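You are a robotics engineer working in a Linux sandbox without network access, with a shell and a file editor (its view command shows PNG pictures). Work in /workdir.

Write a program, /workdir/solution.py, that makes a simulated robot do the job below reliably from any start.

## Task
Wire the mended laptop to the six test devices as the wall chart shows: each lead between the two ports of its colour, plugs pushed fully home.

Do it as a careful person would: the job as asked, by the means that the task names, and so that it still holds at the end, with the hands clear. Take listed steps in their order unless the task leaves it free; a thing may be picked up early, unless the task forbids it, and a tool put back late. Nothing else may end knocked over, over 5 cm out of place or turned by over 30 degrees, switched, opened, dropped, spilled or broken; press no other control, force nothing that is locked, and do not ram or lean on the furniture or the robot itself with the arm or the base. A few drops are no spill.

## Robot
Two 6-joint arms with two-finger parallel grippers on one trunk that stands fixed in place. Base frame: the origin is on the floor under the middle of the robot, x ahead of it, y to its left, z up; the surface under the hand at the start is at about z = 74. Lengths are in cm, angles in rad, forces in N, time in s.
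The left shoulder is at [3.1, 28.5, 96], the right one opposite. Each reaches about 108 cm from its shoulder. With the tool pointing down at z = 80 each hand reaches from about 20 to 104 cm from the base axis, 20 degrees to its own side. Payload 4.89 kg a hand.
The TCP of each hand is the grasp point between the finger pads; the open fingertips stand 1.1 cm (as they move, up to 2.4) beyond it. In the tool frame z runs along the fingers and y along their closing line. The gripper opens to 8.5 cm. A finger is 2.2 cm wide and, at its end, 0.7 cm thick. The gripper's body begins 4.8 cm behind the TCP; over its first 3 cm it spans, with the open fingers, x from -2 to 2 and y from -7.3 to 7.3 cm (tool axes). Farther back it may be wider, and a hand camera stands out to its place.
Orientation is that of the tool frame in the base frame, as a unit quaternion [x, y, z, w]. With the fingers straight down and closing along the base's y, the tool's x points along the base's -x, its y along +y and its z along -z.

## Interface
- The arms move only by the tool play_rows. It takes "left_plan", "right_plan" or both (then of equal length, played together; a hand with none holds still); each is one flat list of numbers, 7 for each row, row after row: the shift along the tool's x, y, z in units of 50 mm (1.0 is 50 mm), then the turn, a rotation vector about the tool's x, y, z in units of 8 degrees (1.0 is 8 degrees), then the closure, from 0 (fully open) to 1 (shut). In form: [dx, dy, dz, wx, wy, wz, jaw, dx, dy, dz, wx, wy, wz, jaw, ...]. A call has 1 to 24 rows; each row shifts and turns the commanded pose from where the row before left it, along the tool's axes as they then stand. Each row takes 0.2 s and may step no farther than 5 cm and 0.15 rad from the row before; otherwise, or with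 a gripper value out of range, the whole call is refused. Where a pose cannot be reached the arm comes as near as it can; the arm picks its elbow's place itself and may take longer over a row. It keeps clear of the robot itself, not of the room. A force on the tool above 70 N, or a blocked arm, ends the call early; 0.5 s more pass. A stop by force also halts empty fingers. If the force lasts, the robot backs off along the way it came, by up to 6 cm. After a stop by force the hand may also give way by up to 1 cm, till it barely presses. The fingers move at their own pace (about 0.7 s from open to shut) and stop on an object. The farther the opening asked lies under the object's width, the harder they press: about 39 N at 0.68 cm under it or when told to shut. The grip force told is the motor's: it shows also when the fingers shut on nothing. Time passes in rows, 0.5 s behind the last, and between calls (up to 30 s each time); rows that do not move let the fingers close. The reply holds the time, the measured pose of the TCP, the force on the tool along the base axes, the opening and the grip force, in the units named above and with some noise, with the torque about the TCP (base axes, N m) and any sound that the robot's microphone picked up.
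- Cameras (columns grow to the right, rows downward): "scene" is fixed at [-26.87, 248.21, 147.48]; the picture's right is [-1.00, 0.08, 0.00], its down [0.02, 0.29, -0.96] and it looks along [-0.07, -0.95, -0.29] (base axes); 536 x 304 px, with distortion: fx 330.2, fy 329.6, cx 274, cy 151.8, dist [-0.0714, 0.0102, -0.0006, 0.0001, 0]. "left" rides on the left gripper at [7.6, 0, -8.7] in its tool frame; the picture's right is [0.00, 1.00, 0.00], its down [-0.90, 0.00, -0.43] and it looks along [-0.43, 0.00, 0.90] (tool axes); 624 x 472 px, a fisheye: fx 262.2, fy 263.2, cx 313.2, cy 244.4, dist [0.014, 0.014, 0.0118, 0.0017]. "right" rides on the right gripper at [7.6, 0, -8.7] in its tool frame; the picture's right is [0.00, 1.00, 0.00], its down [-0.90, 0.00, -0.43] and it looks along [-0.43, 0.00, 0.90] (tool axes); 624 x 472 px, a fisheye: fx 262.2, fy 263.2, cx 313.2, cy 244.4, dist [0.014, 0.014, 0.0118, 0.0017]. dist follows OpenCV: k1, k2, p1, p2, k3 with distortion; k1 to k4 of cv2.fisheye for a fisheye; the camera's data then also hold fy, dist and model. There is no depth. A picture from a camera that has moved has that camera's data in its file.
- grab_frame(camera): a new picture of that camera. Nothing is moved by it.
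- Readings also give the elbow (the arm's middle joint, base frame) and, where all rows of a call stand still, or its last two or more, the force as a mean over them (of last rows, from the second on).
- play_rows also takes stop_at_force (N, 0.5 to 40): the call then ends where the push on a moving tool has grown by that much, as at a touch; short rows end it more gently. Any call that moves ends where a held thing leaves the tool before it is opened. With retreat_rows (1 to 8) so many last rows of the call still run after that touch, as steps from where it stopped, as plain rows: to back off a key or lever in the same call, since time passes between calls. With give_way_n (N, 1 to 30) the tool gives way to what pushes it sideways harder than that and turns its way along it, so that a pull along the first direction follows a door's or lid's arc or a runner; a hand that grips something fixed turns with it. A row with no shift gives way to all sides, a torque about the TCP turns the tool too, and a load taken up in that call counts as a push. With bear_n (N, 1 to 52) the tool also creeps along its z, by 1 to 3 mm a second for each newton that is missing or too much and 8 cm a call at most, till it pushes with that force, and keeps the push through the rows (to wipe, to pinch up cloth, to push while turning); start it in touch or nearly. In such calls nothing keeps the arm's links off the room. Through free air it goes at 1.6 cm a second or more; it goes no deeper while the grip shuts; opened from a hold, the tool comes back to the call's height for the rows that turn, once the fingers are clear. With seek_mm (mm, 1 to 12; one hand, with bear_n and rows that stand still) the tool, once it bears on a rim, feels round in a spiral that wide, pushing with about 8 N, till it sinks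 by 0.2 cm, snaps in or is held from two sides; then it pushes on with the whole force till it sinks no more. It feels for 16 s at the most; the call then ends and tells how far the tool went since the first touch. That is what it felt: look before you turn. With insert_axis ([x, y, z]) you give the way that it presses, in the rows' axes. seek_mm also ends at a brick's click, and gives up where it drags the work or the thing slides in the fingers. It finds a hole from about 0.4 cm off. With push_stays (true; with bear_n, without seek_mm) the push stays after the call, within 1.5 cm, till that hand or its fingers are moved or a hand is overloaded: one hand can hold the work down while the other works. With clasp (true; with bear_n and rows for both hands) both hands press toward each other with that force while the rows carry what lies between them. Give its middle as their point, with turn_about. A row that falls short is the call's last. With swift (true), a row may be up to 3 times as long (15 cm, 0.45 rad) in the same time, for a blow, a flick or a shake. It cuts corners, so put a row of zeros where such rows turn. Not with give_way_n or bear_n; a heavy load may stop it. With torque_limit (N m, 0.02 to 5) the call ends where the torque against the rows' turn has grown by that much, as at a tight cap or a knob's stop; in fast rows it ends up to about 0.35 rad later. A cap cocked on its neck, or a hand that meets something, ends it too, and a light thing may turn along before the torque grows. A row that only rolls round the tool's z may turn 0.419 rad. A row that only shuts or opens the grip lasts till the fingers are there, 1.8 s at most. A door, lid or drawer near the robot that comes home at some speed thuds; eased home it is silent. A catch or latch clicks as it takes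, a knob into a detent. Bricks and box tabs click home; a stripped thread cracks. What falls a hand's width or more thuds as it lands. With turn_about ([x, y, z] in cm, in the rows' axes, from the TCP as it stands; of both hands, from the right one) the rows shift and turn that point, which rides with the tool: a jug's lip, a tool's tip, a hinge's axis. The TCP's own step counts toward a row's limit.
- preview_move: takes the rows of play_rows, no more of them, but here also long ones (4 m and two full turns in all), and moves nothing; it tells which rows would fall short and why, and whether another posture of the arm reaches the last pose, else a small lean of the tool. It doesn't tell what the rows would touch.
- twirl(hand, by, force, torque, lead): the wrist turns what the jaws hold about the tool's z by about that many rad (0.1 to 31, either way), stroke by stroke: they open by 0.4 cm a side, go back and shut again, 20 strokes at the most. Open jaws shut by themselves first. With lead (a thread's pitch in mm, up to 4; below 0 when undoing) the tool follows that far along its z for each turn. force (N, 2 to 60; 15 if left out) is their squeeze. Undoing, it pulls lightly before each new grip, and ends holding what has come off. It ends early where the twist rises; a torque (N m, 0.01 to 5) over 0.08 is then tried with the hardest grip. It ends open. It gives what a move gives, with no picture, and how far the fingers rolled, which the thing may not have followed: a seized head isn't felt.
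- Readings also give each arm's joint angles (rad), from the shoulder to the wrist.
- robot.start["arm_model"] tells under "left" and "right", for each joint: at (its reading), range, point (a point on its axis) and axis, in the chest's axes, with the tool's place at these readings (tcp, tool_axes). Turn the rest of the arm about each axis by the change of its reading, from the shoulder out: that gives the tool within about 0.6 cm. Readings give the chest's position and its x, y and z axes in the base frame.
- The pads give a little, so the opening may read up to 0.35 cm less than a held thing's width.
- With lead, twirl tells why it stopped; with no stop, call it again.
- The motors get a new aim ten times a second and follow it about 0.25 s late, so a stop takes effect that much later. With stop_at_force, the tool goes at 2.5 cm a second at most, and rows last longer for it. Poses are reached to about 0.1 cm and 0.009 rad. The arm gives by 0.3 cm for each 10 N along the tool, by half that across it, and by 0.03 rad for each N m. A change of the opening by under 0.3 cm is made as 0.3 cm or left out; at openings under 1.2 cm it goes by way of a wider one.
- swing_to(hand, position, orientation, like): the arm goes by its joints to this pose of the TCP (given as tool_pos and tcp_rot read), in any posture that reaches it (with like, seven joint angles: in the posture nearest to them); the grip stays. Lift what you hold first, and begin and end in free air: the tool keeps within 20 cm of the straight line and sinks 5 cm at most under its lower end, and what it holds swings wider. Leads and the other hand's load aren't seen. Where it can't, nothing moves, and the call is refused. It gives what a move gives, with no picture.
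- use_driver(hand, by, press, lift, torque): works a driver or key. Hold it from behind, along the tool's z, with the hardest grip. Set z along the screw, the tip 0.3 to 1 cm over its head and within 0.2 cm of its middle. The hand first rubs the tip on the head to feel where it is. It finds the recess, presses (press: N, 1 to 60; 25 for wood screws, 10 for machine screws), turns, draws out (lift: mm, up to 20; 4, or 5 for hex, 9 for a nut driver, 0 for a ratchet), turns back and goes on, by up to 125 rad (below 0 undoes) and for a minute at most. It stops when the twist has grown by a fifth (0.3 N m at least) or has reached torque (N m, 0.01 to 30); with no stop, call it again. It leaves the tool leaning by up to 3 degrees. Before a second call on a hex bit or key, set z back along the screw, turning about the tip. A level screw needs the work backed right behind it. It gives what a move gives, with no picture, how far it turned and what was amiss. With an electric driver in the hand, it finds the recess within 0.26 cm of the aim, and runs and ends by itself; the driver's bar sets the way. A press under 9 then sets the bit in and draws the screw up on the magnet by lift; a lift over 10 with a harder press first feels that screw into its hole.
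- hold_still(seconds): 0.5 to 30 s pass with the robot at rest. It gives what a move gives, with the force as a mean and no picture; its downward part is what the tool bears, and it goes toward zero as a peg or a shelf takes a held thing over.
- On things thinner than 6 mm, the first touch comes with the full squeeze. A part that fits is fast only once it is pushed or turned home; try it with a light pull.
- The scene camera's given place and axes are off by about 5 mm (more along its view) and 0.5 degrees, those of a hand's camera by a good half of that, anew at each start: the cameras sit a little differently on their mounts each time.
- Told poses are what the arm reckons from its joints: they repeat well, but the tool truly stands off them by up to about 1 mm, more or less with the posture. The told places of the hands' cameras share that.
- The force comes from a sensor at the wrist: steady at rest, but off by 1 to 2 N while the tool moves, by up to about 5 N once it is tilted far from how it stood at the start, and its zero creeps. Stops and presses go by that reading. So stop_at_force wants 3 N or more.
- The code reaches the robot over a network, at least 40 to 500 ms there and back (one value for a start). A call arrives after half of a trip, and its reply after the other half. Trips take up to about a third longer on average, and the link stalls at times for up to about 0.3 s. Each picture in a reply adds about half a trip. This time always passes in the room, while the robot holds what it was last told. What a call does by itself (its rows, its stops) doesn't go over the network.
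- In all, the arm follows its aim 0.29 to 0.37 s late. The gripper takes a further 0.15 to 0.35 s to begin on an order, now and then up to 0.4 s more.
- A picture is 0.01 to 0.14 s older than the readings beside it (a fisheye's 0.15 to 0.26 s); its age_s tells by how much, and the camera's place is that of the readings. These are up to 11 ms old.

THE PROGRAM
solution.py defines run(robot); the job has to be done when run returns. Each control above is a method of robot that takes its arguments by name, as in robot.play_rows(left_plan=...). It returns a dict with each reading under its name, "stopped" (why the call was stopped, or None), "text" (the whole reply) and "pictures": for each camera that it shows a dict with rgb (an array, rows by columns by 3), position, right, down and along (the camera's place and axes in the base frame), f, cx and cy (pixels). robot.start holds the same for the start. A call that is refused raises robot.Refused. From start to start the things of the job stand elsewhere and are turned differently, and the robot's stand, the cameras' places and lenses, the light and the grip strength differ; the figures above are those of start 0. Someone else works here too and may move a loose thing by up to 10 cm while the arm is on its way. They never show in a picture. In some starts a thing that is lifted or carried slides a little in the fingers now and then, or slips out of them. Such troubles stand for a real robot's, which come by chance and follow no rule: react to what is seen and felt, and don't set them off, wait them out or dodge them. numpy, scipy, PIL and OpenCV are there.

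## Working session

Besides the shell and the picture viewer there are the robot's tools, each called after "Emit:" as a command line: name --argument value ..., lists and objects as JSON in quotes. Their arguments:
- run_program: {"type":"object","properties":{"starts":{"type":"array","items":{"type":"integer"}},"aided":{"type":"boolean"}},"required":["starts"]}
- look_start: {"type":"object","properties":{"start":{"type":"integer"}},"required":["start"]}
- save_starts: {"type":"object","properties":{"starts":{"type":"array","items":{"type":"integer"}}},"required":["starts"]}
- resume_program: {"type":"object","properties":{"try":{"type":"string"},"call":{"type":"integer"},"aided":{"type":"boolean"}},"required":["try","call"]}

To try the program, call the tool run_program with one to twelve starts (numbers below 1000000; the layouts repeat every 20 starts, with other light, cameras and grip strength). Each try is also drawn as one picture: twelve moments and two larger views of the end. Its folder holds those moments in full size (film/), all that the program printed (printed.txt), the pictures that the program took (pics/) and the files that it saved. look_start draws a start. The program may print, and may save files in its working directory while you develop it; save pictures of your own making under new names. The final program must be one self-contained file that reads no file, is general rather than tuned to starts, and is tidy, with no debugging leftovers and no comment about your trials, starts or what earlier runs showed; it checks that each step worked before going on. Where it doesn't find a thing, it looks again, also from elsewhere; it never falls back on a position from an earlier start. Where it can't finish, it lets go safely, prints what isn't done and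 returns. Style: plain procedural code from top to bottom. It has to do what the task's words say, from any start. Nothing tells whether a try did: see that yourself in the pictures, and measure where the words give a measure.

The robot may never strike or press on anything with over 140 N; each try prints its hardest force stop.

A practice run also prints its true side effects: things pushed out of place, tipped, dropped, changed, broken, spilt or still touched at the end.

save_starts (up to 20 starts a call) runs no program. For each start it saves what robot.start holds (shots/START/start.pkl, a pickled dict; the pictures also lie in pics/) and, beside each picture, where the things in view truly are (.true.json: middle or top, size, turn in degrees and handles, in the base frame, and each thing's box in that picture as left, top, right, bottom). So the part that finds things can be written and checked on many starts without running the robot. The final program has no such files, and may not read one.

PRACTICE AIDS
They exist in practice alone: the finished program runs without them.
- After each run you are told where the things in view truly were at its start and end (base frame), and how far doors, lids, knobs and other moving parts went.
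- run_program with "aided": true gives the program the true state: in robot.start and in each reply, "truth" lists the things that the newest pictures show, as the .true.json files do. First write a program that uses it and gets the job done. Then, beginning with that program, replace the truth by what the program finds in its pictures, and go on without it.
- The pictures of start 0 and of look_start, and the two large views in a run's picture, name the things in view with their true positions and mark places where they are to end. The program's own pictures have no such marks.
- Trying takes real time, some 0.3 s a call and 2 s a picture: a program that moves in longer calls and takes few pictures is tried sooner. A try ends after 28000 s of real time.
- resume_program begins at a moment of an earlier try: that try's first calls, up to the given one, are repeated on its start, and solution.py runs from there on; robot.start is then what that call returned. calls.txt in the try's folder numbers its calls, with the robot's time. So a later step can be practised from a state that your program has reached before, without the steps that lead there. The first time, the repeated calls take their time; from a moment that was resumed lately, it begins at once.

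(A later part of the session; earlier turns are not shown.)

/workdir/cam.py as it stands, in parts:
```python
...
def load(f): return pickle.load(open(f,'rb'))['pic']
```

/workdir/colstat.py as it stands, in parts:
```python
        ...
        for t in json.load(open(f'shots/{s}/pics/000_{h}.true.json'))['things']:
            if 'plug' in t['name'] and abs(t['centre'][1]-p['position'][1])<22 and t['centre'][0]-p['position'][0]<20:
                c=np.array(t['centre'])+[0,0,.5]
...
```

View /workdir/v/a.png

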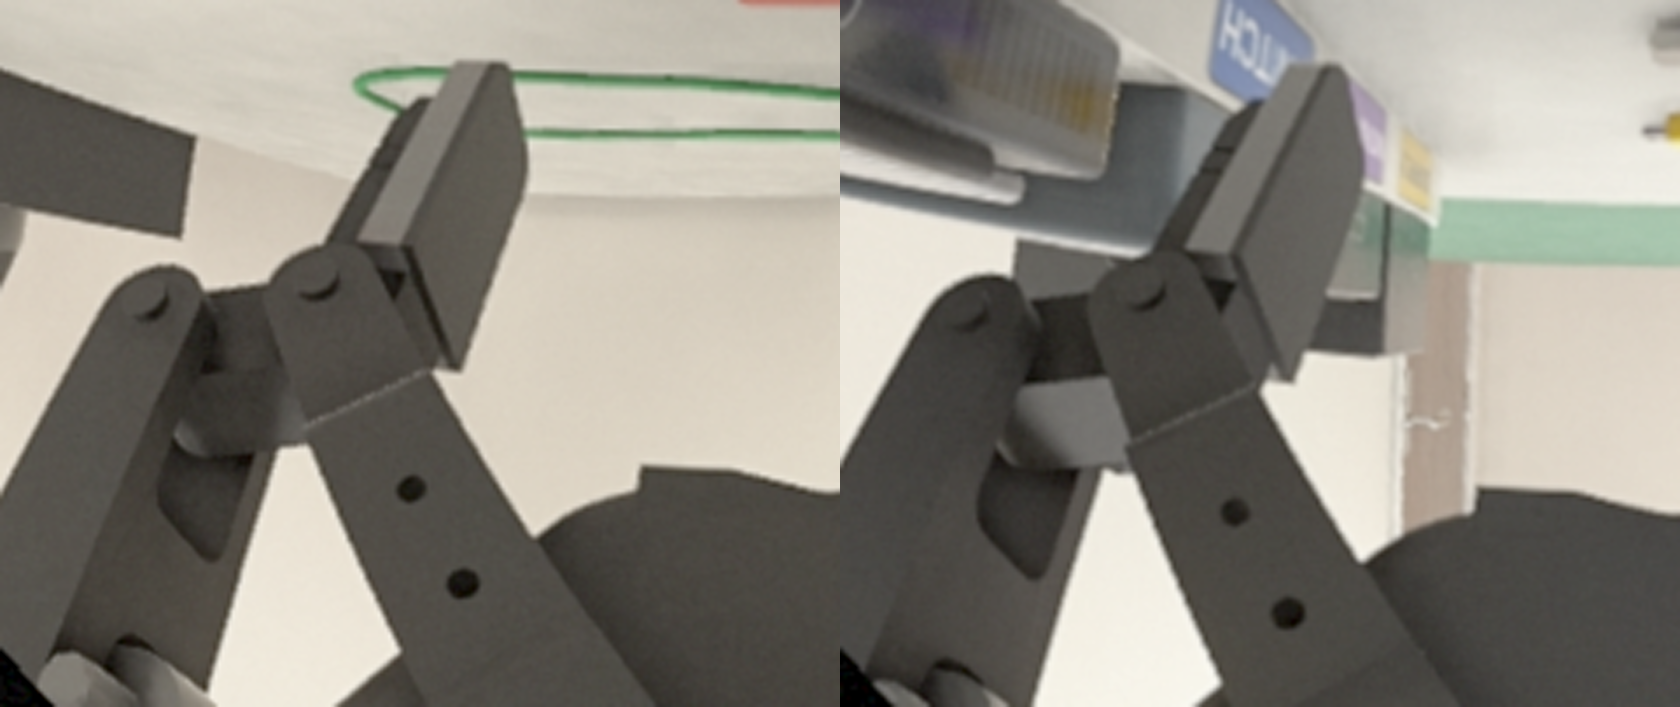

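```bash
cd /workdir; mkdir -p src
cat > src/a_const.py <<'EOF'
"""Wire the laptop to its six test devices.

Each hand calibrates its camera on its own fingers, measures the ports on its
side of the rack, and then takes the plugs one at a time: look from above, free
the plug if another lead is in the way, grip, carry, push home, check.
Lengths are in cm, angles in degrees unless a name says otherwise.
"""
import math

import cv2
import numpy as np
from scipy.ndimage import gaussian_filter, map_coordinates
from scipy.optimize import least_squares, linear_sum_assignment
from scipy.spatial.transform import Rotation

# ---------------------------------------------------------------- the things

BENCH_Z = 74.0
UP = np.array([0.0, 0.0, 1.0])

# Hue (degrees) and chroma of each lead, relative to the bench. White has neither.
TINTS = {"yellow": (82, 0.45), "red": (31, 0.70), "purple": (-62, 0.42),
         "blue": (-108, 0.62), "green": (158, 0.55)}

# Length, width and height of each plug's body and of its metal tip.
BODY = {"yellow": (3.0, 1.1, 1.1), "blue": (2.9, 1.5, 1.3), "purple": (3.0, 2.1, 1.1),
        "red": (3.0, 1.7, 1.0), "white": (3.0, 1.7, 1.0), "green": (2.7, 1.0, 1.0)}
TIP = {"yellow": (0.9, 0.55, 0.55), "blue": (1.2, 1.2, 0.85), "purple": (0.9, 1.4, 0.45),
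       "red": (0.9, 1.2, 0.45), "white": (0.9, 1.2, 0.45), "green": (1.4, 0.35, 0.35)}
ROUND_TIPS = ("yellow", "green")
COLOURS = tuple(BODY)
BOOT = 0.9              # strain relief behind the body
EDGE_RADIUS = 0.15      # rounding of the body's edges

# The rack's frame: origin on the bench under the middle of the port face,
# x into the rack, y along it, z up. A coloured label sits under every port.
LAPTOP_SLOTS = (-10.0, -6.0, -2.0, 2.0, 6.0, 10.0)
DEVICE_SLOTS = (-38.6, -30.3, -22.0, 22.0, 30.3, 38.6)
PORT_HEIGHT = 4.35
LABEL_HEIGHT = 1.55
RACK_HALF_LENGTH = 44.0
RACK_TOP = 7.0
DEVICE_TOPS = {"green": 13.8, "purple": 12.0, "yellow": 8.6}

# ----------------------------------------------------------------- the hands

SIDES = {"right": -1, "left": 1}
FINGERS_DOWN = np.diag([-1.0, 1.0, -1.0])
FULL_GAP = 8.53
FINGER_REACH = 2.42     # nearly shut fingertips, beyond the TCP
FINGER_HALF = 1.1
FINGER_THICK = 0.7
LEAN = 12.0             # keeps the gripper's body off the tall devices

CAMERA_AT = np.array([7.63, 0.0, -8.66])
CAMERA_AXES = np.array([[0, 1, 0], [-0.9028, 0, -0.43], [-0.43, 0, 0.9028]])

# Straight pieces of the open gripper's outline (tool frame, one finger's side).
OUTLINE = np.array([
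    [[-1.095, -4.265, 0.586], [-1.099, -4.265, -2.344]],
    [[0.622, -4.265, 1.056], [-0.498, -4.265, 1.054]],
    [[0.980, -4.829, 0.857], [1.010, -4.322, 0.815]],
    [[0.717, -5.582, -2.137], [0.697, -5.585, -0.071]],
    [[1.677, -3.121, -4.744], [1.743, -2.119, -5.920]],
    [[1.797, -2.809, -6.911], [1.779, -3.861, -5.680]],
    [[1.245, -7.051, -6.297], [1.228, -7.326, -4.280]],
    [[-1.177, -6.171, -4.274], [-1.144, -5.831, -6.726]],
    [[1.103, -1.372, -4.940], [1.099, -0.719, -4.947]]])

# Boxes (x, y and z ranges, tool frame) that hold the nearly shut hand.
HAND_BOXES = (((-1.1, 1.1), (-2.9, 2.9), (-1.5, 2.4)),
              ((-2.0, 2.0), (-4.5, 4.5), (-4.0, -1.5)),
              ((-2.0, 2.0), (-6.8, 6.8), (-10.0, -4.0)),
              ((-5.8, 3.8), (-3.8, 3.8), (-12.5, -8.3)),
              ((6.0, 10.0), (-1.8, 1.8), (-12.0, -8.0)))


EOF
cat > src/b_camera.py <<'EOF'
# ------------------------------------------------------------------ geometry

def turn(axis, degrees):
    return Rotation.from_euler(axis, degrees, degrees=True).as_matrix()


def heading_axes(heading):
    """Unit vectors ahead and to the left for a heading on the bench."""
    frame = turn("z", heading)
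    return frame[:, 0], frame[:, 1]


def tool_frame(heading, lean):
    """Fingers down, closing across the heading, their tips leaning ahead."""
    return turn("z", heading) @ turn("y", -lean) @ FINGERS_DOWN


def wrap(degrees):
    return (degrees + 180.0) % 360.0 - 180.0


def box_corners(xs, ys, zs):
    return np.array([[x, y, z] for x in xs for y in ys for z in zs], float)


# ------------------------------------------------------------------- cameras

def make_view(picture, mount, on_tool=False):
    """A picture with its camera's corrected pose, in the base or the tool frame."""
    told = np.array([picture["right"], picture["down"], picture["along"]], float)
    axes, at = (CAMERA_AXES, CAMERA_AT) if on_tool else (told, np.array(picture["position"]))
    return {"rgb": picture["rgb"], "dist": np.array(picture["dist"], float),
            "focal": np.array([picture["f"], picture["fy"]]),
            "centre": np.array([picture["cx"], picture["cy"]]) - 0.5,
            "at": at + axes.T @ CAMERA_AXES @ mount[:3],
            "axes": Rotation.from_rotvec(mount[3:6]).as_matrix() @ axes}


def project(view, points):
    """Pixels of points, by the fisheye model."""
    local = (np.asarray(points, float) - view["at"]) @ view["axes"].T
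    radius = np.hypot(local[..., 0], local[..., 1]) + 1e-12
    angle = np.arctan2(radius, local[..., 2])
    bent = angle * np.polyval([*view["dist"][::-1], 1.0], angle * angle)
    return view["centre"] + view["focal"] * local[..., :2] * (bent / radius)[..., None]


def sample(image, pixels):
    return map_coordinates(image, [pixels[..., 1], pixels[..., 0]], order=1, mode="constant")


def resample(view, points):
    """The colours that the camera sees at a grid of points."""
    pixels = project(view, points).astype(np.float32)
    return cv2.remap(view["rgb"].astype(np.float32), pixels[..., 0], pixels[..., 1], cv2.INTER_LINEAR)


def brightness(view):
    return gaussian_filter(view["rgb"].astype(float).mean(axis=2), 0.6)


def peak_offset(before, peak, after):
    """Where a parabola through three even samples tops, in steps from the middle one."""
    return np.clip(0.5 * (before - after) / np.minimum(before - 2 * peak + after, -1e-9), -1, 1)


def find_edges(image, points, normals, reach):
    """The steepest rise of the image along each normal, and its size."""
    steps = np.arange(-reach - 1, reach + 1.01, 0.25)
    values = sample(image, points[:, None] + normals[:, None] * steps[:, None])
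    rise = values[:, 8:] - values[:, :-8]
    best = np.clip(rise.argmax(axis=1), 1, rise.shape[1] - 2)
    before, peak, after = (rise[np.arange(len(best)), best + k] for k in (-1, 0, 1))
    offset = steps[4 + best] + 0.25 * peak_offset(before, peak, after)
    return points + normals * offset[:, None], peak


def fit_mount(picture):
    """The camera's shift and turn on its mount, from the open gripper's outline; or None."""
    lines = np.concatenate([OUTLINE, OUTLINE[:, ::-1] * [1, -1, 1]])
    along = np.repeat(lines[:, 1] - lines[:, 0], 8, axis=0)
    share = np.tile(np.linspace(0, 1, 8), len(lines))[:, None]
    points = np.repeat(lines[:, 0], 8, axis=0) + along * share
    spread = np.array([0.36, 0.34, 0.55, 0.005, 0.005, 0.005, 0.5])
    mount = np.zeros(7)     # the last entry is how far the outline seems swollen, in pixels
    grey = brightness(make_view(picture, mount))
    for reach in (16, 10, 6, 3, 2):
        view = make_view(picture, mount, on_tool=True)
        pixels = project(view, points)
        tangents = project(view, points + 1e-3 * along) - pixels
        normals = tangents[:, ::-1] * [1, -1] / np.linalg.norm(tangents, axis=1)[:, None]
        edges, rise = find_edges(grey, pixels, normals, reach)

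        def misfit(trial):
            moved = project(make_view(picture, trial, on_tool=True), points)
            return np.r_[(((moved - edges) * normals).sum(axis=1) + trial[6])[rise > 25], trial / spread]

        fit = least_squares(misfit, mount, loss="cauchy", f_scale=max(0.3, reach / 5), x_scale=spread)
        mount = fit.x
    return mount if np.sum(np.abs(fit.fun[:-7]) < 0.6) > 0.72 * len(points) else None


def tint_maps(ratio):
    """How fully each pixel shows each lead's colour, given colours relative to grey."""
    red, green, blue = np.moveaxis(ratio, -1, 0)
    level = np.maximum(ratio.mean(axis=-1), 0.3)
    a = (red - green) / math.sqrt(2) / level
    b = (red + green - 2 * blue) / math.sqrt(6) / level
    hue, chroma = np.degrees(np.arctan2(b, a)), np.hypot(a, b)
    maps = {colour: np.clip((28 - np.abs(wrap(hue - own_hue))) / 10, 0, 1)
            * np.clip((chroma - 0.05) / (0.8 * own_chroma), 0, 1)
            for colour, (own_hue, own_chroma) in TINTS.items()}
    return maps, chroma


def grey_balanced(view):
    """The picture relative to the colour of its light, plain parts."""
    rgb = view["rgb"].astype(np.float32)
    pixels = rgb[::4, ::4].reshape(-1, 3)
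    level = pixels.mean(axis=1)
    return rgb / np.median(pixels[level >= np.percentile(level, 60)], axis=0)


EOF
cat > src/c_rig.py <<'EOF'
# ------------------------------------------------------------------ the rack

def rack_point(rack, local):
    return rack["origin"] + np.asarray(local, float) @ turn("z", rack["heading"]).T


def rack_local(rack, points):
    return (np.asarray(points, float) - rack["origin"]) @ turn("z", rack["heading"])


def label_points(slots):
    """Rack points near the upper and lower edge of each label, where no lettering is."""
    return np.array([[[0, slot + (2.3 if abs(slot) > 15 else 1.1) * across, LABEL_HEIGHT + up]
                      for across in (-1, 0, 1) for up in (-0.8, 0.8)] for slot in slots])


def find_rack(views):
    """Place the rack by its row of labels and read their colours; or None."""
    slots = LAPTOP_SLOTS + DEVICE_SLOTS
    labels = label_points(slots)
    tints = [tint_maps(grey_balanced(view))[0] for view in views]
    tinted = [gaussian_filter(np.max(list(maps.values()), axis=0), 0.7) for maps in tints]
    gaps = np.array([[0, side * y, LABEL_HEIGHT] for side in (-1, 1) for y in (13, 15, 17, 26.15, 34.45)])
    probes = np.vstack([labels.reshape(-1, 3), gaps])
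    weights = np.r_[np.ones(labels.size // 3), np.full(len(gaps), -3.0)]

    best = np.array([80.0, 0.0, 0.0])
    for span, step in (((22, 24, 12), (1.0, 1.0, 3.0)), ((1.5, 1.5, 3), (0.25, 0.25, 0.5))):
        xs, ys, headings = (mid + np.arange(-s, s + 1e-6, d) for mid, s, d in zip(best, span, step))
        origins = box_corners(xs, ys, [BENCH_Z])
        scores = np.zeros((len(headings), len(origins)))
        for i, heading in enumerate(headings):
            points = origins[:, None] + probes @ turn("z", heading).T
            for view, image in zip(views, tinted):
                scores[i] += sample(image, project(view, points)) @ weights
        i, j = np.unravel_index(scores.argmax(), scores.shape)
        best = np.array([*origins[j, :2], headings[i]])
    rack = {"origin": np.array([best[0], best[1], BENCH_Z]), "heading": best[2], "ports": []}

    for group in (LAPTOP_SLOTS, DEVICE_SLOTS):
        points = rack_point(rack, label_points(group))
        match = np.max([[sample(maps[colour], project(view, points)).mean(axis=1) for colour in TINTS]
                        for view, maps in zip(views, tints)], axis=0)
        match = np.vstack([match, 1 - match.max(axis=0)])
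        for row, column in zip(*linear_sum_assignment(-match)):
            if match[row, column] < 0.4:
                return None
            rack["ports"].append({"colour": [*TINTS, "white"][row], "slot": group[column],
                                  "place": None, "filled": False})
    return rack


def spot_port(view, rack, port, centre, reach):
    """The pixel of a port's middle, looked for round a point of the port face; or None."""
    grain = 0.025
    _, width, height = TIP[port["colour"]]
    half = np.array([width, height]) / 2 + 0.03
    size = np.ceil((half + 0.17) / grain).astype(int)
    y, z = np.meshgrid(*(np.arange(-n, n + 1) * grain for n in size))
    if port["colour"] in ROUND_TIPS:
        outside = np.hypot(y, z) - half[0]
    else:
        outside = np.maximum(np.abs(y) - half[0], np.abs(z) - half[1])
    pattern = np.where(outside < 0, 0.0, np.where(outside < 0.09, 1.0, 0.5)).astype(np.float32)
    pattern = cv2.GaussianBlur(pattern, (0, 0), 1.8)

    size = size + int(reach / grain)
    y, z = np.meshgrid(*(np.arange(-n, n + 1) * grain for n in size))
    left = heading_axes(rack["heading"])[1]
    face = resample(view, centre + y[..., None] * left + z[..., None] * UP).mean(axis=2)
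    match = cv2.matchTemplate(face, pattern, cv2.TM_CCOEFF_NORMED)
    row, column = np.unravel_index(match[1:-1, 1:-1].argmax(), match[1:-1, 1:-1].shape)
    near = match[row:row + 3, column:column + 3]
    if near[1, 1] < 0.6 or near.max() > near[1, 1]:
        return None
    shift_y = column + 1 + peak_offset(*near[1]) - match.shape[1] // 2
    shift_z = row + 1 + peak_offset(*near[:, 1]) - match.shape[0] // 2
    return project(view, centre + grain * (shift_y * left + shift_z * UP))


def fit_ports(view, rack, ports):
    """Refit the rack's pose to the ports in one close picture; or None."""
    local = np.array([[0, port["slot"], PORT_HEIGHT] for port in ports])
    middle = local.mean(axis=0)
    spread = np.array([1.0, 1.0, 0.3, 1.0])

    def moved(change):
        heading = rack["heading"] + change[3]
        origin = rack_point(rack, middle) + change[:3] - turn("z", heading) @ middle
        return dict(rack, origin=origin, heading=heading)

    change = np.zeros(4)
    for reach in (0.9, 0.25):
        guess = moved(change)
        spots = [spot_port(view, guess, port, centre, reach)
                 for port, centre in zip(ports, rack_point(guess, local))]
        seen = [i for i, spot in enumerate(spots) if spot is not None]
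        if len(seen) < 3:
            return None

        def misfit(trial):
            pixels = project(view, rack_point(moved(trial), local[seen]))
            return np.r_[(pixels - [spots[i] for i in seen]).ravel(), 0.2 * trial / spread]

        fit = least_squares(misfit, change, loss="soft_l1", f_scale=0.4)
        change = fit.x
    errors = np.linalg.norm(fit.fun[:-4].reshape(-1, 2), axis=1)
    return moved(change) if np.sum(errors < 0.8) >= max(3, len(seen) - 1) else None


def hand_clears(rack, position, frame, margin=0.6):
    """Whether the hand in this pose keeps off the rack and what stands on it."""
    points = np.vstack([box_corners(*(np.linspace(low, high, 5) for low, high in box)) for box in HAND_BOXES])
    x, y, z = rack_local(rack, position + points @ frame.T).T
    top = np.where(np.abs(y) < RACK_HALF_LENGTH + margin, RACK_TOP, -np.inf)
    for port in rack["ports"]:
        if port["slot"] in DEVICE_SLOTS:
            top[np.abs(y - port["slot"]) < 4.2 + margin] = DEVICE_TOPS.get(port["colour"], RACK_TOP)
    return not np.any((x > -margin) & (z < top + margin))


EOF
cat > src/e_motion.py <<'EOF'
# -------------------------------------------------------------------- motion

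def pose(arm):
    reading, name = arm["state"]["reading"], arm["name"]
    return (np.array(reading[name + "_tool_pos"], float),
            Rotation.from_quat(reading[name + "_tcp_rot"]).as_matrix())


def finger_gap(arm):
    return arm["state"]["reading"][arm["name"] + "_finger_gap"]


def set_gap(arm, gap):
    """The opening for the rows that follow."""
    arm["jaw"] = float(np.clip(1 - gap / FULL_GAP, 0, 1))


def plan_rows(arm, waypoints, step=4.5):
    """Rows that lead straight through the poses."""
    rows = []
    position, frame = pose(arm)
    for goal, goal_frame in waypoints:
        shift = np.asarray(goal, float) - position
        twist = Rotation.from_matrix(frame.T @ goal_frame).as_rotvec()
        count = max(1, math.ceil(np.linalg.norm(shift) / step), math.ceil(np.linalg.norm(twist) / 0.14))
        for _ in range(count):
            rows.append([*(frame.T @ shift / count / 5.0), *(np.degrees(twist) / count / 8.0), arm["jaw"]])
            frame = frame @ Rotation.from_rotvec(twist / count).as_matrix()
        position = np.asarray(goal, float)
    return rows


def still_rows(arm, count):
    return [[0, 0, 0, 0, 0, 0, arm["jaw"]]] * count


def play(plans, **limits):
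    """Play (arm, rows) pairs together. True if all rows ran."""
    count = max(len(rows) for _, rows in plans)
    state = plans[0][0]["state"]
    for first in range(0, count, 24):
        flat = {arm["name"] + "_plan":
                [float(value) for row in (rows + still_rows(arm, count - len(rows)))[first:first + 24]
                 for value in row]
                for arm, rows in plans}
        state["reading"] = state["robot"].play_rows(**flat, **limits)
        if state["reading"]["stopped"]:
            return False
    return True


def move(arm, *waypoints, step=4.5, rest=0, **limits):
    """Go through the poses, then stand for some rows. True if nothing stopped it."""
    return play([(arm, plan_rows(arm, waypoints, step) + still_rows(arm, rest))], **limits)


def move_both(arms, poses, rest=1):
    return play([(arm, plan_rows(arm, [goal]) + still_rows(arm, rest)) for arm, goal in zip(arms, poses)])


def snapshot(arm):
    return arm["state"]["robot"].grab_frame(camera=arm["name"])["pictures"][arm["name"]]


def look(arm):
    return make_view(snapshot(arm), arm["mount"])


EOF
cat > dev_survey.py <<'EOF'
import pickle
def run(robot):
    state={'robot':robot,'reading':robot.start}
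    arms=[{'name':n,'side':s,'state':state,'jaw':0.0} for n,s in SIDES.items()]
    log={}
    move_both(arms,[([52,24*a['side'],98],tool_frame(0,45)) for a in arms])
    pics=[snapshot(a) for a in arms]; log['first']=pics
    for a,p in zip(arms,pics):
        a['mount']=fit_mount(p); m2=fit_mount(robot.start['pictures'][a['name']]); print(a['name'],a['mount'],m2)
        if a['mount'] is None: a['mount']=np.zeros(7)
    rack=find_rack([make_view(p,a['mount']) for a,p in zip(arms,pics)])
    print(rack and (rack['origin'],rack['heading'],[(p['colour'],p['slot']) for p in rack['ports']]))
    if rack:
        for k,slots in enumerate([(-30.3,30.3),(-4,45),(-45,4)]):
            F=tool_frame(rack['heading'],20)
            move_both(arms,[(rack_point(rack,[-6.5,s,9.0]) if abs(s)<40 else [50,s,98],F) for s in slots],rest=2)
            for a,s in zip(arms,slots):
                if abs(s)<40:
                    p=snapshot(a); log[a['name'],s]=p
                    r=fit_ports(make_view(p,a['mount']),rack,[q for q in rack['ports'] if abs(q['slot']-s)<15 and (abs(s)>20)==(abs(q['slot'])>20)])
                    print(a['name'],s,r and (rack_point(r,[0,s,PORT_HEIGHT])-rack_point(rack,[0,s,0]),r['heading']))
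        for k,slots in enumerate([(-40,16),(-14,40)]):
            F=tool_frame(0,-10)
            move_both(arms,[(rack_point(rack,[-13,s*(0.8 if abs(s)>20 else 0.6),26])-F@CAMERA_AT,F) for s in slots],rest=1)
            for a in arms:
                r=robot.grab_frame(camera=a['name']); log['top',a['name'],k]=r['pictures'][a['name']]; log['truth',a['name'],k]=r.get('truth')
    pickle.dump(log,open('log.pkl','wb'))
EOF
cat src/a_const.py src/b_camera.py src/c_rig.py src/e_motion.py dev_survey.py > solution.py; python3 - <<'EOF'
from solution import *
import pickle,time
for s in range(0,20,2):
    d=pickle.load(open(f'shots/{s}/start.pkl','rb'))
    t=time.time(); M={h:fit_mount(d['pictures'][h]) for h in SIDES}; t1=time.time()
    r=find_rack([make_view(d['pictures'][h],M[h] if M[h] is not None else np.zeros(7)) for h in SIDES])
    print(s,[m is not None for m in M.values()],r and (r['origin'],r['heading'],''.join(p['colour'][0] for p in sorted(r['ports'],key=lambda p:p['slot']))),round(t1-t,2),round(time.time()-t1,2))
EOF
```

```text
0 [True, True] None 0.05 0.27
2 [True, True] (array([ 78.25, -14.  ,  74.  ]), np.float64(0.0), 'grwgwrpbybpy') 0.04 0.27
4 [True, True] None 0.04 0.28
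6 [True, True] (array([78.25,  1.  , 74.  ]), np.float64(0.0), 'grwgwrpbybpy') 0.05 0.28
8 [True, True] None 0.04 0.28
10 [True, True] None 0.04 0.27
12 [True, True] None 0.04 0.27
14 [True, True] (array([78.25,  1.  , 74.  ]), np.float64(0.0), 'grwgwrpbybpy') 0.04 0.28
16 [True, True] None 0.04 0.27
18 [True, True] None 0.04 0.28
```

```bash
cd /workdir; sed -i "s/F=tool_frame(rack\['heading'\],20)/F=tool_frame(rack['heading'],32)/; s/\[-6.5,s,9.0\]/[-4.5,s,8.5]/" dev_survey.py; cat src/a_const.py src/b_camera.py src/c_rig.py src/e_motion.py dev_survey.py > solution.py
```

```text
(no output)
```

Emit:
run_program --starts '[1,2,5,12,14,16]' --aided true

```text
start 1: the program ran to its end; ended at 20 s after 16 calls; force stops 0; side effects: none; picture: runs/007_start1/film.png
truly, at the start (base frame, cm): yellow lead middle [42.0, 21.8, 74.4]; yellow plug middle [54.1, 16.8, 74.5], turned -99.0 degrees; yellow plug middle [54.9, 23.3, 74.5], turned -98.0 degrees; blue lead middle [55.1, -1.7, 74.3]; blue plug middle [68.3, -2.3, 74.6], turned -78.0 degrees; blue plug middle [66.9, 4.2, 74.6], turned -78.0 degrees; purple lead middle [50.1, 18.0, 74.3]; purple plug middle [61.8, 12.4, 74.5], turned -101.0 degrees; purple plug middle [63.1, 18.8, 74.5], turned -101.0 degrees; red lead middle [44.0, -14.8, 74.3]; red plug middle [56.4, -10.6, 74.5], turned -86.0 degrees; red plug middle [56.8, -17.2, 74.5], turned -86.0 degrees; white lead middle [52.9, -14.5, 74.7]; white plug middle [65.5, -11.9, 74.5], turned -92.0 degrees; white plug middle [65.3, -18.5, 74.5], turned -92.0 degrees; green lead middle [52.4, -33.4, 74.3]
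truly, at the end (base frame, cm): yellow lead middle [42.0, 21.8, 74.4]; yellow plug middle [54.1, 16.8, 74.5], turned -99.0 degrees; yellow plug middle [54.9, 23.3, 74.5], turned -98.0 degrees; blue lead middle [55.1, -1.7, 74.3]; blue plug middle [68.3, -2.3, 74.6], turned -78.0 degrees; blue plug middle [66.9, 4.2, 74.6], turned -78.0 degrees; purple lead middle [50.1, 18.0, 74.3]; purple plug middle [61.8, 12.4, 74.5], turned -101.0 degrees; purple plug middle [63.1, 18.8, 74.5], turned -101.0 degrees; red lead middle [44.0, -14.8, 74.3]; red plug middle [56.4, -10.6, 74.5], turned -86.0 degrees; red plug middle [56.8, -17.2, 74.5], turned -86.0 degrees; white lead middle [52.9, -14.5, 74.7]; white plug middle [65.5, -11.9, 74.5], turned -92.0 degrees; white plug middle [65.3, -18.5, 74.5], turned -92.0 degrees; green lead middle [52.4, -33.4, 74.3]
right [-0.12871715 -0.11400895 -0.2741748  -0.00218345 -0.0038642  -0.00124977
  0.13637232] [-0.13286742 -0.11416087 -0.27722065 -0.00300732 -0.00355304 -0.00107678
  0.13952563]
left [ 3.94688003e-02 -2.63607831e-01 -6.51462353e-02  2.61714811e-03
 -6.14202548e-05 -1.36726952e-04 -2.16096696e-01] [ 4.15623925e-02 -2.62061209e-01 -6.04099977e-02  3.59253400e-03
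  6.02359949e-07 -1.28340827e-04 -1.80469428e-01]
(array([73.25, -4.  , 74.  ]), np.float64(0.0), [('yellow', 10.0), ('red', -2.0), ('purple', 2.0), ('blue', 6.0), ('green', -10.0), ('white', -6.0), ('yellow', 38.6), ('red', -30.3), ('purple', 30.3), ('blue', 22.0), ('green', -38.6), ('white', -22.0)])
right -30.3 (array([-0.05981353, -0.02633921,  4.35876277]), np.float64(-0.17981976345408274))
left 30.3 (array([-0.03859179, -0.06700924,  4.2552703 ]), np.float64(0.08839618890953764))
right -4 (array([-0.13709788, -0.09151965,  4.43504397]), np.float64(-0.1396773862673674))
left 4 (array([-0.12999732,  0.00762627,  4.3309394 ]), np.float64(-0.09273464301015283))

start 2: the program ran to its end; ended at 21 s after 16 calls; force stops 0; side effects: none; picture: runs/007_start2/film.png
truly, at the start (base frame, cm): yellow lead middle [59.0, 22.7, 74.3]; yellow plug middle [70.6, 16.9, 74.5], turned -102.0 degrees; yellow plug middle [72.0, 23.3, 74.5], turned -102.0 degrees; blue lead middle [60.5, -0.3, 74.3]; blue plug middle [72.5, -5.7, 74.6], turned -100.0 degrees; blue plug middle [73.7, 0.8, 74.6], turned -100.0 degrees; purple lead middle [52.8, 6.5, 74.4]; purple plug middle [64.7, 1.2, 74.5], turned -100.0 degrees; purple plug middle [65.8, 7.7, 74.5], turned -99.0 degrees; red lead middle [60.6, -37.3, 74.3]; red plug middle [73.2, -34.0, 74.5], turned -93.0 degrees; red plug middle [72.8, -40.6, 74.5], turned -93.0 degrees; white lead middle [58.0, -20.9, 74.3]; white plug middle [69.5, -14.9, 74.5], turned -77.0 degrees; white plug middle [71.0, -21.3, 74.5], turned -77.0 degrees; green lead middle [51.6, -40.3, 74.3]
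truly, at the end (base frame, cm): yellow lead middle [59.0, 22.7, 74.3]; yellow plug middle [70.6, 16.9, 74.5], turned -102.0 degrees; yellow plug middle [72.0, 23.3, 74.5], turned -102.0 degrees; blue lead middle [60.5, -0.3, 74.3]; blue plug middle [72.5, -5.7, 74.6], turned -100.0 degrees; blue plug middle [73.7, 0.8, 74.6], turned -100.0 degrees; purple lead middle [52.8, 6.5, 74.4]; purple plug middle [64.7, 1.2, 74.5], turned -100.0 degrees; purple plug middle [65.8, 7.7, 74.5], turned -99.0 degrees; red lead middle [60.6, -37.3, 74.3]; red plug middle [73.2, -34.0, 74.5], turned -93.0 degrees; red plug middle [72.8, -40.6, 74.5], turned -93.0 degrees; white lead middle [58.0, -20.9, 74.3]; white plug middle [69.5, -14.9, 74.5], turned -77.0 degrees; white plug middle [71.0, -21.3, 74.5], turned -77.0 degrees; green lead middle [51.6, -40.3, 74.3]
right [-0.04638336  0.03780902  0.32553433  0.00473909 -0.00341216  0.00428533
  0.02387785] [-0.04665479  0.0409785   0.3226561   0.00427201 -0.0032231   0.00413111
  0.09127169]
left [-0.02806457 -0.06114351 -0.31810409  0.00258955 -0.0011186   0.00196747
  0.01390925] [-0.03628622 -0.05972987 -0.3290629   0.00089254 -0.00114055  0.00181844
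  0.00254306]
(array([ 78., -14.,  74.]), np.float64(0.0), [('yellow', 10.0), ('red', -2.0), ('purple', 2.0), ('blue', 6.0), ('green', -10.0), ('white', -6.0), ('yellow', 38.6), ('red', -30.3), ('purple', 30.3), ('blue', 22.0), ('green', -38.6), ('white', -22.0)])
right -30.3 (array([0.28297272, 0.10007086, 4.26318833]), np.float64(-0.12285924380909047))
left 30.3 (array([ 0.29790259, -0.08178846,  4.23795676]), np.float64(0.10526709090084606))
right -4 (array([0.15353925, 0.01563174, 4.29464602]), np.float64(-0.0491872342632282))
left 4 (array([0.21221839, 0.01564936, 4.29544719]), np.float64(0.06280901857407818))

start 5: the program ran to its end; ended at 22 s after 16 calls; force stops 0; side effects: none; picture: runs/007_start5/film.png
truly, at the start (base frame, cm): yellow lead middle [57.0, 11.7, 74.4]; yellow plug middle [69.7, 15.0, 74.6], turned -62.0 degrees; yellow plug middle [66.3, 20.5, 74.6], turned -62.0 degrees; blue lead middle [65.1, -2.1, 74.5]; blue plug middle [78.1, -3.3, 74.6], turned -81.0 degrees; blue plug middle [77.1, 3.3, 74.6], turned -81.0 degrees; purple lead middle [60.2, 13.3, 74.4]; purple plug middle [68.7, 3.4, 74.5], turned -124.0 degrees; purple plug middle [72.4, 8.9, 74.5], turned -125.0 degrees; red lead middle [62.5, -36.4, 74.3]; red plug middle [72.7, -28.3, 74.5], turned -66.0 degrees; red plug middle [75.4, -34.3, 74.5], turned -66.0 degrees; white lead middle [59.0, -12.9, 74.3]; white plug middle [71.9, -14.8, 74.5], turned -113.0 degrees; white plug middle [69.3, -20.9, 74.5], turned -113.0 degrees; green lead middle [53.7, -42.6, 74.4]
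truly, at the end (base frame, cm): yellow lead middle [57.0, 11.7, 74.4]; yellow plug middle [69.7, 15.0, 74.6], turned -62.0 degrees; yellow plug middle [66.3, 20.5, 74.6], turned -62.0 degrees; blue lead middle [65.1, -2.1, 74.5]; blue plug middle [78.1, -3.3, 74.6], turned -81.0 degrees; blue plug middle [77.1, 3.3, 74.6], turned -81.0 degrees; purple lead middle [60.2, 13.3, 74.4]; purple plug middle [68.7, 3.4, 74.5], turned -124.0 degrees; purple plug middle [72.4, 8.9, 74.5], turned -125.0 degrees; red lead middle [62.5, -36.4, 74.3]; red plug middle [72.7, -28.3, 74.5], turned -66.0 degrees; red plug middle [75.4, -34.3, 74.5], turned -66.0 degrees; white lead middle [59.0, -12.9, 74.3]; white plug middle [71.9, -14.8, 74.5], turned -113.0 degrees; white plug middle [69.3, -20.9, 74.5], turned -113.0 degrees; green lead middle [53.7, -42.6, 74.4]
right [-0.16864906 -0.08164913  0.17081863 -0.00434228 -0.00042447 -0.00223444
  0.05763706] [-0.16869414 -0.07951783  0.17269855 -0.00407686 -0.00033161 -0.00238984
  0.07689176]
left [ 1.14982118e-01 -1.29311694e-01 -1.81566679e-01 -3.28818167e-03
  1.62578180e-04  3.73011418e-03 -9.17057032e-02] [ 0.11326987 -0.12845481 -0.17961015 -0.00302485  0.00019884  0.00390484
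 -0.08652907]
(array([ 83.25, -14.  ,  74.  ]), np.float64(0.0), [('yellow', 10.0), ('red', -2.0), ('purple', 2.0), ('blue', 6.0), ('green', -10.0), ('white', -6.0), ('yellow', 38.6), ('red', -30.3), ('purple', 30.3), ('blue', 22.0), ('green', -38.6), ('white', -22.0)])
right -30.3 (array([-0.04289732,  0.06151734,  4.37287666]), np.float64(-0.5150406238144823))
left 30.3 (array([ 0.00503595, -0.02207136,  4.31172243]), np.float64(0.03677670902944563))
right -4 (array([-0.17657064, -0.04596281,  4.41602171]), np.float64(-0.3229276382654627))
left 4 (array([-0.04484876,  0.05206787,  4.33573361]), np.float64(0.02663856763458631))

start 12: the program ran to its end; ended at 17 s after 16 calls; force stops 0; side effects: none; picture: runs/007_start12/film.png
truly, at the start (base frame, cm): yellow lead middle [59.7, 40.3, 74.3]; yellow plug middle [68.6, 30.8, 74.5], turned -122.0 degrees; yellow plug middle [72.1, 36.4, 74.5], turned -122.0 degrees; blue lead middle [63.2, 12.3, 74.3]; blue plug middle [72.9, 14.6, 74.6], turned -96.0 degrees; blue plug middle [73.6, 21.2, 74.6], turned -96.0 degrees; purple lead middle [51.5, 22.1, 74.3]; purple plug middle [63.2, 16.2, 74.5], turned -102.0 degrees; purple plug middle [64.5, 22.7, 74.5], turned -102.0 degrees; red lead middle [57.4, -25.3, 74.4]; red plug middle [63.3, -15.0, 74.5], turned -55.0 degrees; red plug middle [69.1, -17.9, 74.5], turned -45.0 degrees; white lead middle [56.1, -4.2, 74.3]; white plug middle [68.4, -0.1, 74.5], turned -87.0 degrees; white plug middle [68.8, -6.7, 74.5], turned -87.0 degrees; green lead middle [58.9, -28.8, 74.3]
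truly, at the end (base frame, cm): yellow lead middle [59.7, 40.3, 74.3]; yellow plug middle [68.6, 30.8, 74.5], turned -122.0 degrees; yellow plug middle [72.1, 36.4, 74.5], turned -122.0 degrees; blue lead middle [63.2, 12.3, 74.3]; blue plug middle [72.9, 14.6, 74.6], turned -96.0 degrees; blue plug middle [73.6, 21.2, 74.6], turned -96.0 degrees; purple lead middle [51.5, 22.1, 74.3]; purple plug middle [63.2, 16.2, 74.5], turned -102.0 degrees; purple plug middle [64.5, 22.7, 74.5], turned -102.0 degrees; red lead middle [57.4, -25.3, 74.4]; red plug middle [63.3, -15.0, 74.5], turned -55.0 degrees; red plug middle [69.1, -17.9, 74.5], turned -45.0 degrees; white lead middle [56.1, -4.2, 74.3]; white plug middle [68.4, -0.1, 74.5], turned -87.0 degrees; white plug middle [68.8, -6.7, 74.5], turned -87.0 degrees; green lead middle [58.9, -28.8, 74.3]
right [ 0.08965681  0.19181868 -0.15389409  0.00143254 -0.00156122  0.00332108
 -0.22900566] [ 0.08506058  0.19525403 -0.15725694  0.00090025 -0.00121838  0.00319102
 -0.20327262]
left [-0.07492053  0.16663351  0.22470346 -0.00102949  0.0029348  -0.00037044
 -0.03699808] [-0.07534393  0.16995981  0.22904685 -0.00066725  0.00325724 -0.00029311
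 -0.04149531]
(array([78.,  1., 74.]), np.float64(0.0), [('yellow', 10.0), ('red', -2.0), ('purple', 2.0), ('blue', 6.0), ('green', -10.0), ('white', -6.0), ('yellow', 38.6), ('red', -30.3), ('purple', 30.3), ('blue', 22.0), ('green', -38.6), ('white', -22.0)])
right -30.3 (array([ 2.13578107e-01, -3.78031282e-03,  4.30946092e+00]), np.float64(-0.3170083932937755))
left 30.3 (array([ 0.19564996, -0.11576941,  4.2455643 ]), np.float64(0.1395602783751312))
right -4 (array([ 0.07910107, -0.09191226,  4.35614167]), np.float64(-0.13903220135173833))
left 4 (array([ 0.11724008, -0.03840039,  4.31687912]), np.float64(-0.032287638584661583))

start 14: the program ran to its end; ended at 20 s after 16 calls; force stops 0; side effects: none; picture: runs/007_start14/film.png
truly, at the start (base frame, cm): yellow lead middle [53.8, 30.8, 74.3]; yellow plug middle [66.8, 31.7, 74.5], turned -72.0 degrees; yellow plug middle [64.7, 37.9, 74.5], turned -72.0 degrees; blue lead middle [60.0, 12.0, 74.5]; blue plug middle [71.3, 9.6, 74.6], turned -108.0 degrees; blue plug middle [73.3, 15.9, 74.6], turned -108.0 degrees; purple lead middle [53.4, 14.7, 74.3]; purple plug middle [66.0, 17.6, 74.5], turned -62.0 degrees; purple plug middle [63.0, 23.5, 74.5], turned -62.0 degrees; red lead middle [59.5, -19.5, 74.3]; red plug middle [71.9, -17.3, 74.5], turned -92.0 degrees; red plug middle [72.1, -23.6, 74.5], turned -95.0 degrees; white lead middle [58.6, -7.0, 74.3]; white plug middle [72.2, -5.4, 74.5], turned -87.0 degrees; white plug middle [69.8, -11.8, 74.5], turned -99.0 degrees; green lead middle [58.6, -39.0, 74.3]
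truly, at the end (base frame, cm): yellow lead middle [53.8, 30.8, 74.3]; yellow plug middle [66.8, 31.7, 74.5], turned -72.0 degrees; yellow plug middle [64.7, 37.9, 74.5], turned -72.0 degrees; blue lead middle [60.0, 12.0, 74.5]; blue plug middle [71.3, 9.6, 74.6], turned -108.0 degrees; blue plug middle [73.3, 15.9, 74.6], turned -108.0 degrees; purple lead middle [53.4, 14.7, 74.3]; purple plug middle [66.0, 17.6, 74.5], turned -62.0 degrees; purple plug middle [63.0, 23.5, 74.5], turned -62.0 degrees; red lead middle [59.5, -19.5, 74.3]; red plug middle [71.9, -17.3, 74.5], turned -92.0 degrees; red plug middle [72.1, -23.6, 74.5], turned -95.0 degrees; white lead middle [58.6, -7.0, 74.3]; white plug middle [72.2, -5.4, 74.5], turned -87.0 degrees; white plug middle [69.8, -11.8, 74.5], turned -99.0 degrees; green lead middle [58.6, -39.0, 74.3]
right [ 1.07553033e-01 -3.44415852e-01 -4.17238186e-01 -2.35475633e-04
 -4.29249350e-04 -7.58144434e-04 -8.25652334e-03] [ 1.05867762e-01 -3.44702569e-01 -4.13813317e-01  1.25005391e-04
 -2.83307904e-04 -6.19826717e-04  4.84684669e-03]
left [ 0.04510598  0.27596215 -0.6275538  -0.00402746 -0.00568992 -0.00156732
  0.10591883] [ 0.04704408  0.27539124 -0.61691868 -0.00285431 -0.0059649  -0.00212767
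  0.07666313]
(array([78.25,  1.  , 74.  ]), np.float64(0.0), [('yellow', 10.0), ('red', -2.0), ('purple', 2.0), ('blue', 6.0), ('green', -10.0), ('white', -6.0), ('yellow', 38.6), ('red', -30.3), ('purple', 30.3), ('blue', 22.0), ('green', -38.6), ('white', -22.0)])
right -30.3 (array([0.01110683, 0.00425467, 4.24588792]), np.float64(-0.08529910404553917))
left 30.3 (array([ 0.0204492 , -0.0499526 ,  4.30789041]), np.float64(0.2356309996141037))
right -4 (array([-0.08535445, -0.04350668,  4.29036484]), np.float64(-0.08216460347845521))
left 4 (array([-0.04599973,  0.02548134,  4.37892885]), np.float64(0.17932458033195559))

start 16: the program ran to its end; ended at 16 s after 16 calls; force stops 0; side effects: none; picture: runs/007_start16/film.png
truly, at the start (base frame, cm): yellow lead middle [55.9, 31.2, 74.3]; yellow plug middle [68.8, 30.0, 74.5], turned -81.0 degrees; yellow plug middle [67.8, 36.5, 74.5], turned -81.0 degrees; blue lead middle [50.0, 8.2, 74.3]; blue plug middle [60.7, 0.6, 74.6], turned -110.0 degrees; blue plug middle [63.1, 6.7, 74.6], turned -110.0 degrees; purple lead middle [48.8, 12.6, 74.4]; purple plug middle [61.7, 11.5, 74.6], turned -81.0 degrees; purple plug middle [60.7, 18.1, 74.5], turned -82.0 degrees; red lead middle [45.5, -16.1, 74.3]; red plug middle [57.9, -12.3, 74.5], turned -88.0 degrees; red plug middle [58.2, -18.9, 74.5], turned -87.0 degrees; white lead middle [52.9, -11.1, 74.3]; white plug middle [64.3, -4.7, 74.5], turned -78.0 degrees; white plug middle [65.6, -11.1, 74.5], turned -78.0 degrees; green lead middle [46.5, -35.4, 74.3]
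truly, at the end (base frame, cm): yellow lead middle [55.9, 31.2, 74.3]; yellow plug middle [68.8, 30.0, 74.5], turned -81.0 degrees; yellow plug middle [67.8, 36.5, 74.5], turned -81.0 degrees; blue lead middle [50.0, 8.2, 74.3]; blue plug middle [60.7, 0.6, 74.6], turned -110.0 degrees; blue plug middle [63.1, 6.7, 74.6], turned -110.0 degrees; purple lead middle [48.8, 12.6, 74.4]; purple plug middle [61.7, 11.5, 74.6], turned -81.0 degrees; purple plug middle [60.7, 18.1, 74.5], turned -82.0 degrees; red lead middle [45.5, -16.1, 74.3]; red plug middle [57.9, -12.3, 74.5], turned -88.0 degrees; red plug middle [58.2, -18.9, 74.5], turned -87.0 degrees; white lead middle [52.9, -11.1, 74.3]; white plug middle [64.3, -4.7, 74.5], turned -78.0 degrees; white plug middle [65.6, -11.1, 74.5], turned -78.0 degrees; green lead middle [46.5, -35.4, 74.3]
right [ 0.49387624  0.0189897  -0.34030228  0.00399273 -0.00537011 -0.00347598
  0.00126591] [ 0.48393002  0.02047582 -0.35439116  0.0020263  -0.00565156 -0.0041351
  0.03561174]
left [ 4.30873632e-01  6.14284985e-02 -2.03883852e-01  2.84195346e-04
  1.49626399e-03 -4.20569162e-03 -2.15999548e-01] [ 4.29981442e-01  6.04470950e-02 -2.02784725e-01  2.98251017e-04
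  1.29422828e-03 -4.41053826e-03 -2.00658177e-01]
(array([73.25, -4.  , 74.  ]), np.float64(0.0), [('yellow', 10.0), ('red', -2.0), ('purple', 2.0), ('blue', 6.0), ('green', -10.0), ('white', -6.0), ('yellow', 38.6), ('red', -30.3), ('purple', 30.3), ('blue', 22.0), ('green', -38.6), ('white', -22.0)])
right -30.3 (array([-0.06433276,  0.09172518,  4.30162461]), np.float64(-0.06775813523720559))
left 30.3 (array([ 0.03995574, -0.05561695,  4.36152541]), np.float64(0.11796933661760158))
right -4 (array([-0.14386557,  0.03223826,  4.37148664]), np.float64(-0.07574330273851908))
left 4 (array([-0.06768345, -0.00704671,  4.40528409]), np.float64(0.06644701552757447))
```

```bash
cd /workdir
python3 - <<'EOF'
from solution import *
import pickle,glob
D=[]
tiles=[]
for f in sorted(glob.glob('runs/007_*/log.pkl')):
    L=pickle.load(open(f,'rb')); M={h:fit_mount(p) for h,p in zip(SIDES,L['first'])}
    rack=find_rack([make_view(p,M[h]) for h,p in zip(SIDES,L['first'])])
    for h,s in [('right',-4),('right',-30.3),('left',4),('left',30.3)]:
        v=make_view(L[h,s],M[h])
        ports=sorted([q for q in rack['ports'] if abs(q['slot']-s)<15 and (abs(s)>20)==(abs(q['slot'])>20)],key=lambda q:q['slot'])
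        r=fit_ports(v,rack,ports)
        if abs(s)<20: base=r
        out=[]
        for q in ports:
            c=rack_point(r,[0,q['slot'],PORT_HEIGHT]); sp=spot_port(v,r,q,c,0.25)
            if sp is None: out.append(None); continue
            # intersect with the laptop's plane (heading 0)
            x0=rack_point(base,[0,4*SIDES[h],0])[0]
            e=least_squares(lambda e:project(v,[x0,*e])-sp,c[1:]).x
            out.append((round(float(e[0]-base['origin'][1]),2),round(float(e[1]-74),2)))
        print(f[9:16],h,out)
    for h,k in (('right',0),('right',1),('left',0)): 
        if f[14:16] in('12','14','16') : tiles.append(L['top',h,k]['rgb'][:400,:,::-1])
cv2.imwrite('v/a.png',np.vstack([np.hstack(tiles[i:i+3]) for i in (0,3,6)]))
EOF
```

```text
start1/ right [(-10.0, 4.42), (-6.0, 4.43), (-2.01, 4.42), (1.99, 4.45), (5.98, 4.45), (9.98, 4.46)]
start1/ right [(-38.52, 4.39), (-30.21, 4.4), (-22.0, 4.4)]
start1/ left [(-10.01, 4.31), (-6.01, 4.32), (-2.01, 4.33), (2.0, 4.33), (6.0, 4.33), (10.0, 4.34)]
start1/ left [(21.99, 4.29), (30.19, 4.29), (38.5, 4.31)]
start12 right [(-9.99, 4.34), (-6.0, 4.34), (-2.02, 4.37), (1.98, 4.36), (5.98, 4.38), (9.99, 4.39)]
start12 right [(-38.47, 4.36), (-30.2, 4.37), (-22.01, 4.39)]
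start12 left [(-10.0, 4.32), (-6.0, 4.31), (-2.01, 4.31), (2.0, 4.31), (6.0, 4.32), (10.0, 4.33)]
start12 left [(21.99, 4.28), (30.19, 4.28), (38.5, 4.29)]
start14 right [(-10.0, 4.29), (-6.0, 4.28), (-2.01, 4.29), (2.0, 4.31), (5.99, 4.31), (9.98, 4.29)]
start14 right [(-38.52, 4.3), (-30.23, 4.29), (-22.02, 4.29)]
start14 left [(-9.95, 4.39), (-5.99, 4.4), (-2.0, 4.39), (2.01, 4.38), (6.0, 4.37), (10.01, 4.38)]
start14 left [(21.99, 4.34), (30.19, 4.35), (38.52, 4.33)]
start16 right [(-9.99, 4.37), (-6.01, 4.36), (-2.0, 4.36), (1.99, 4.38), (5.99, 4.39), (10.0, 4.39)]
start16 right [(-38.52, 4.35), (-30.22, 4.34), (-22.0, 4.33)]
start16 left [(-9.98, 4.41), (-6.0, 4.42), (-2.0, 4.41), (2.01, 4.4), (6.0, 4.4), (10.0, 4.41)]
start16 left [(22.03, 4.41), (30.21, 4.4), (38.52, 4.42)]
start2/ right [(-9.99, 4.29), (-6.0, 4.28), (-2.01, 4.3), (1.99, 4.3), (5.99, 4.31), (10.0, 4.3)]
start2/ right [(-38.46, 4.32), (-30.2, 4.32), (-22.0, 4.32)]
start2/ left [(-9.98, 4.29), (-5.99, 4.3), (-2.0, 4.3), (2.0, 4.3), (6.0, 4.3), (10.01, 4.29)]
start2/ left [(21.97, 4.28), (30.17, 4.27), (38.48, 4.29)]
start5/ right [(-9.99, 4.39), (-6.01, 4.4), (-2.02, 4.42), (1.98, 4.44), (5.96, 4.45), (9.95, 4.47)]
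start5/ right [(-38.46, 4.41), (-30.19, 4.43), (-22.01, 4.47)]
start5/ left [(-9.98, 4.33), (-6.0, 4.33), (-2.01, 4.34), (1.99, 4.32), (6.0, 4.35), (10.01, 4.35)]
start5/ left [(21.97, 4.32), (30.19, 4.34), (38.52, 4.34)]
```

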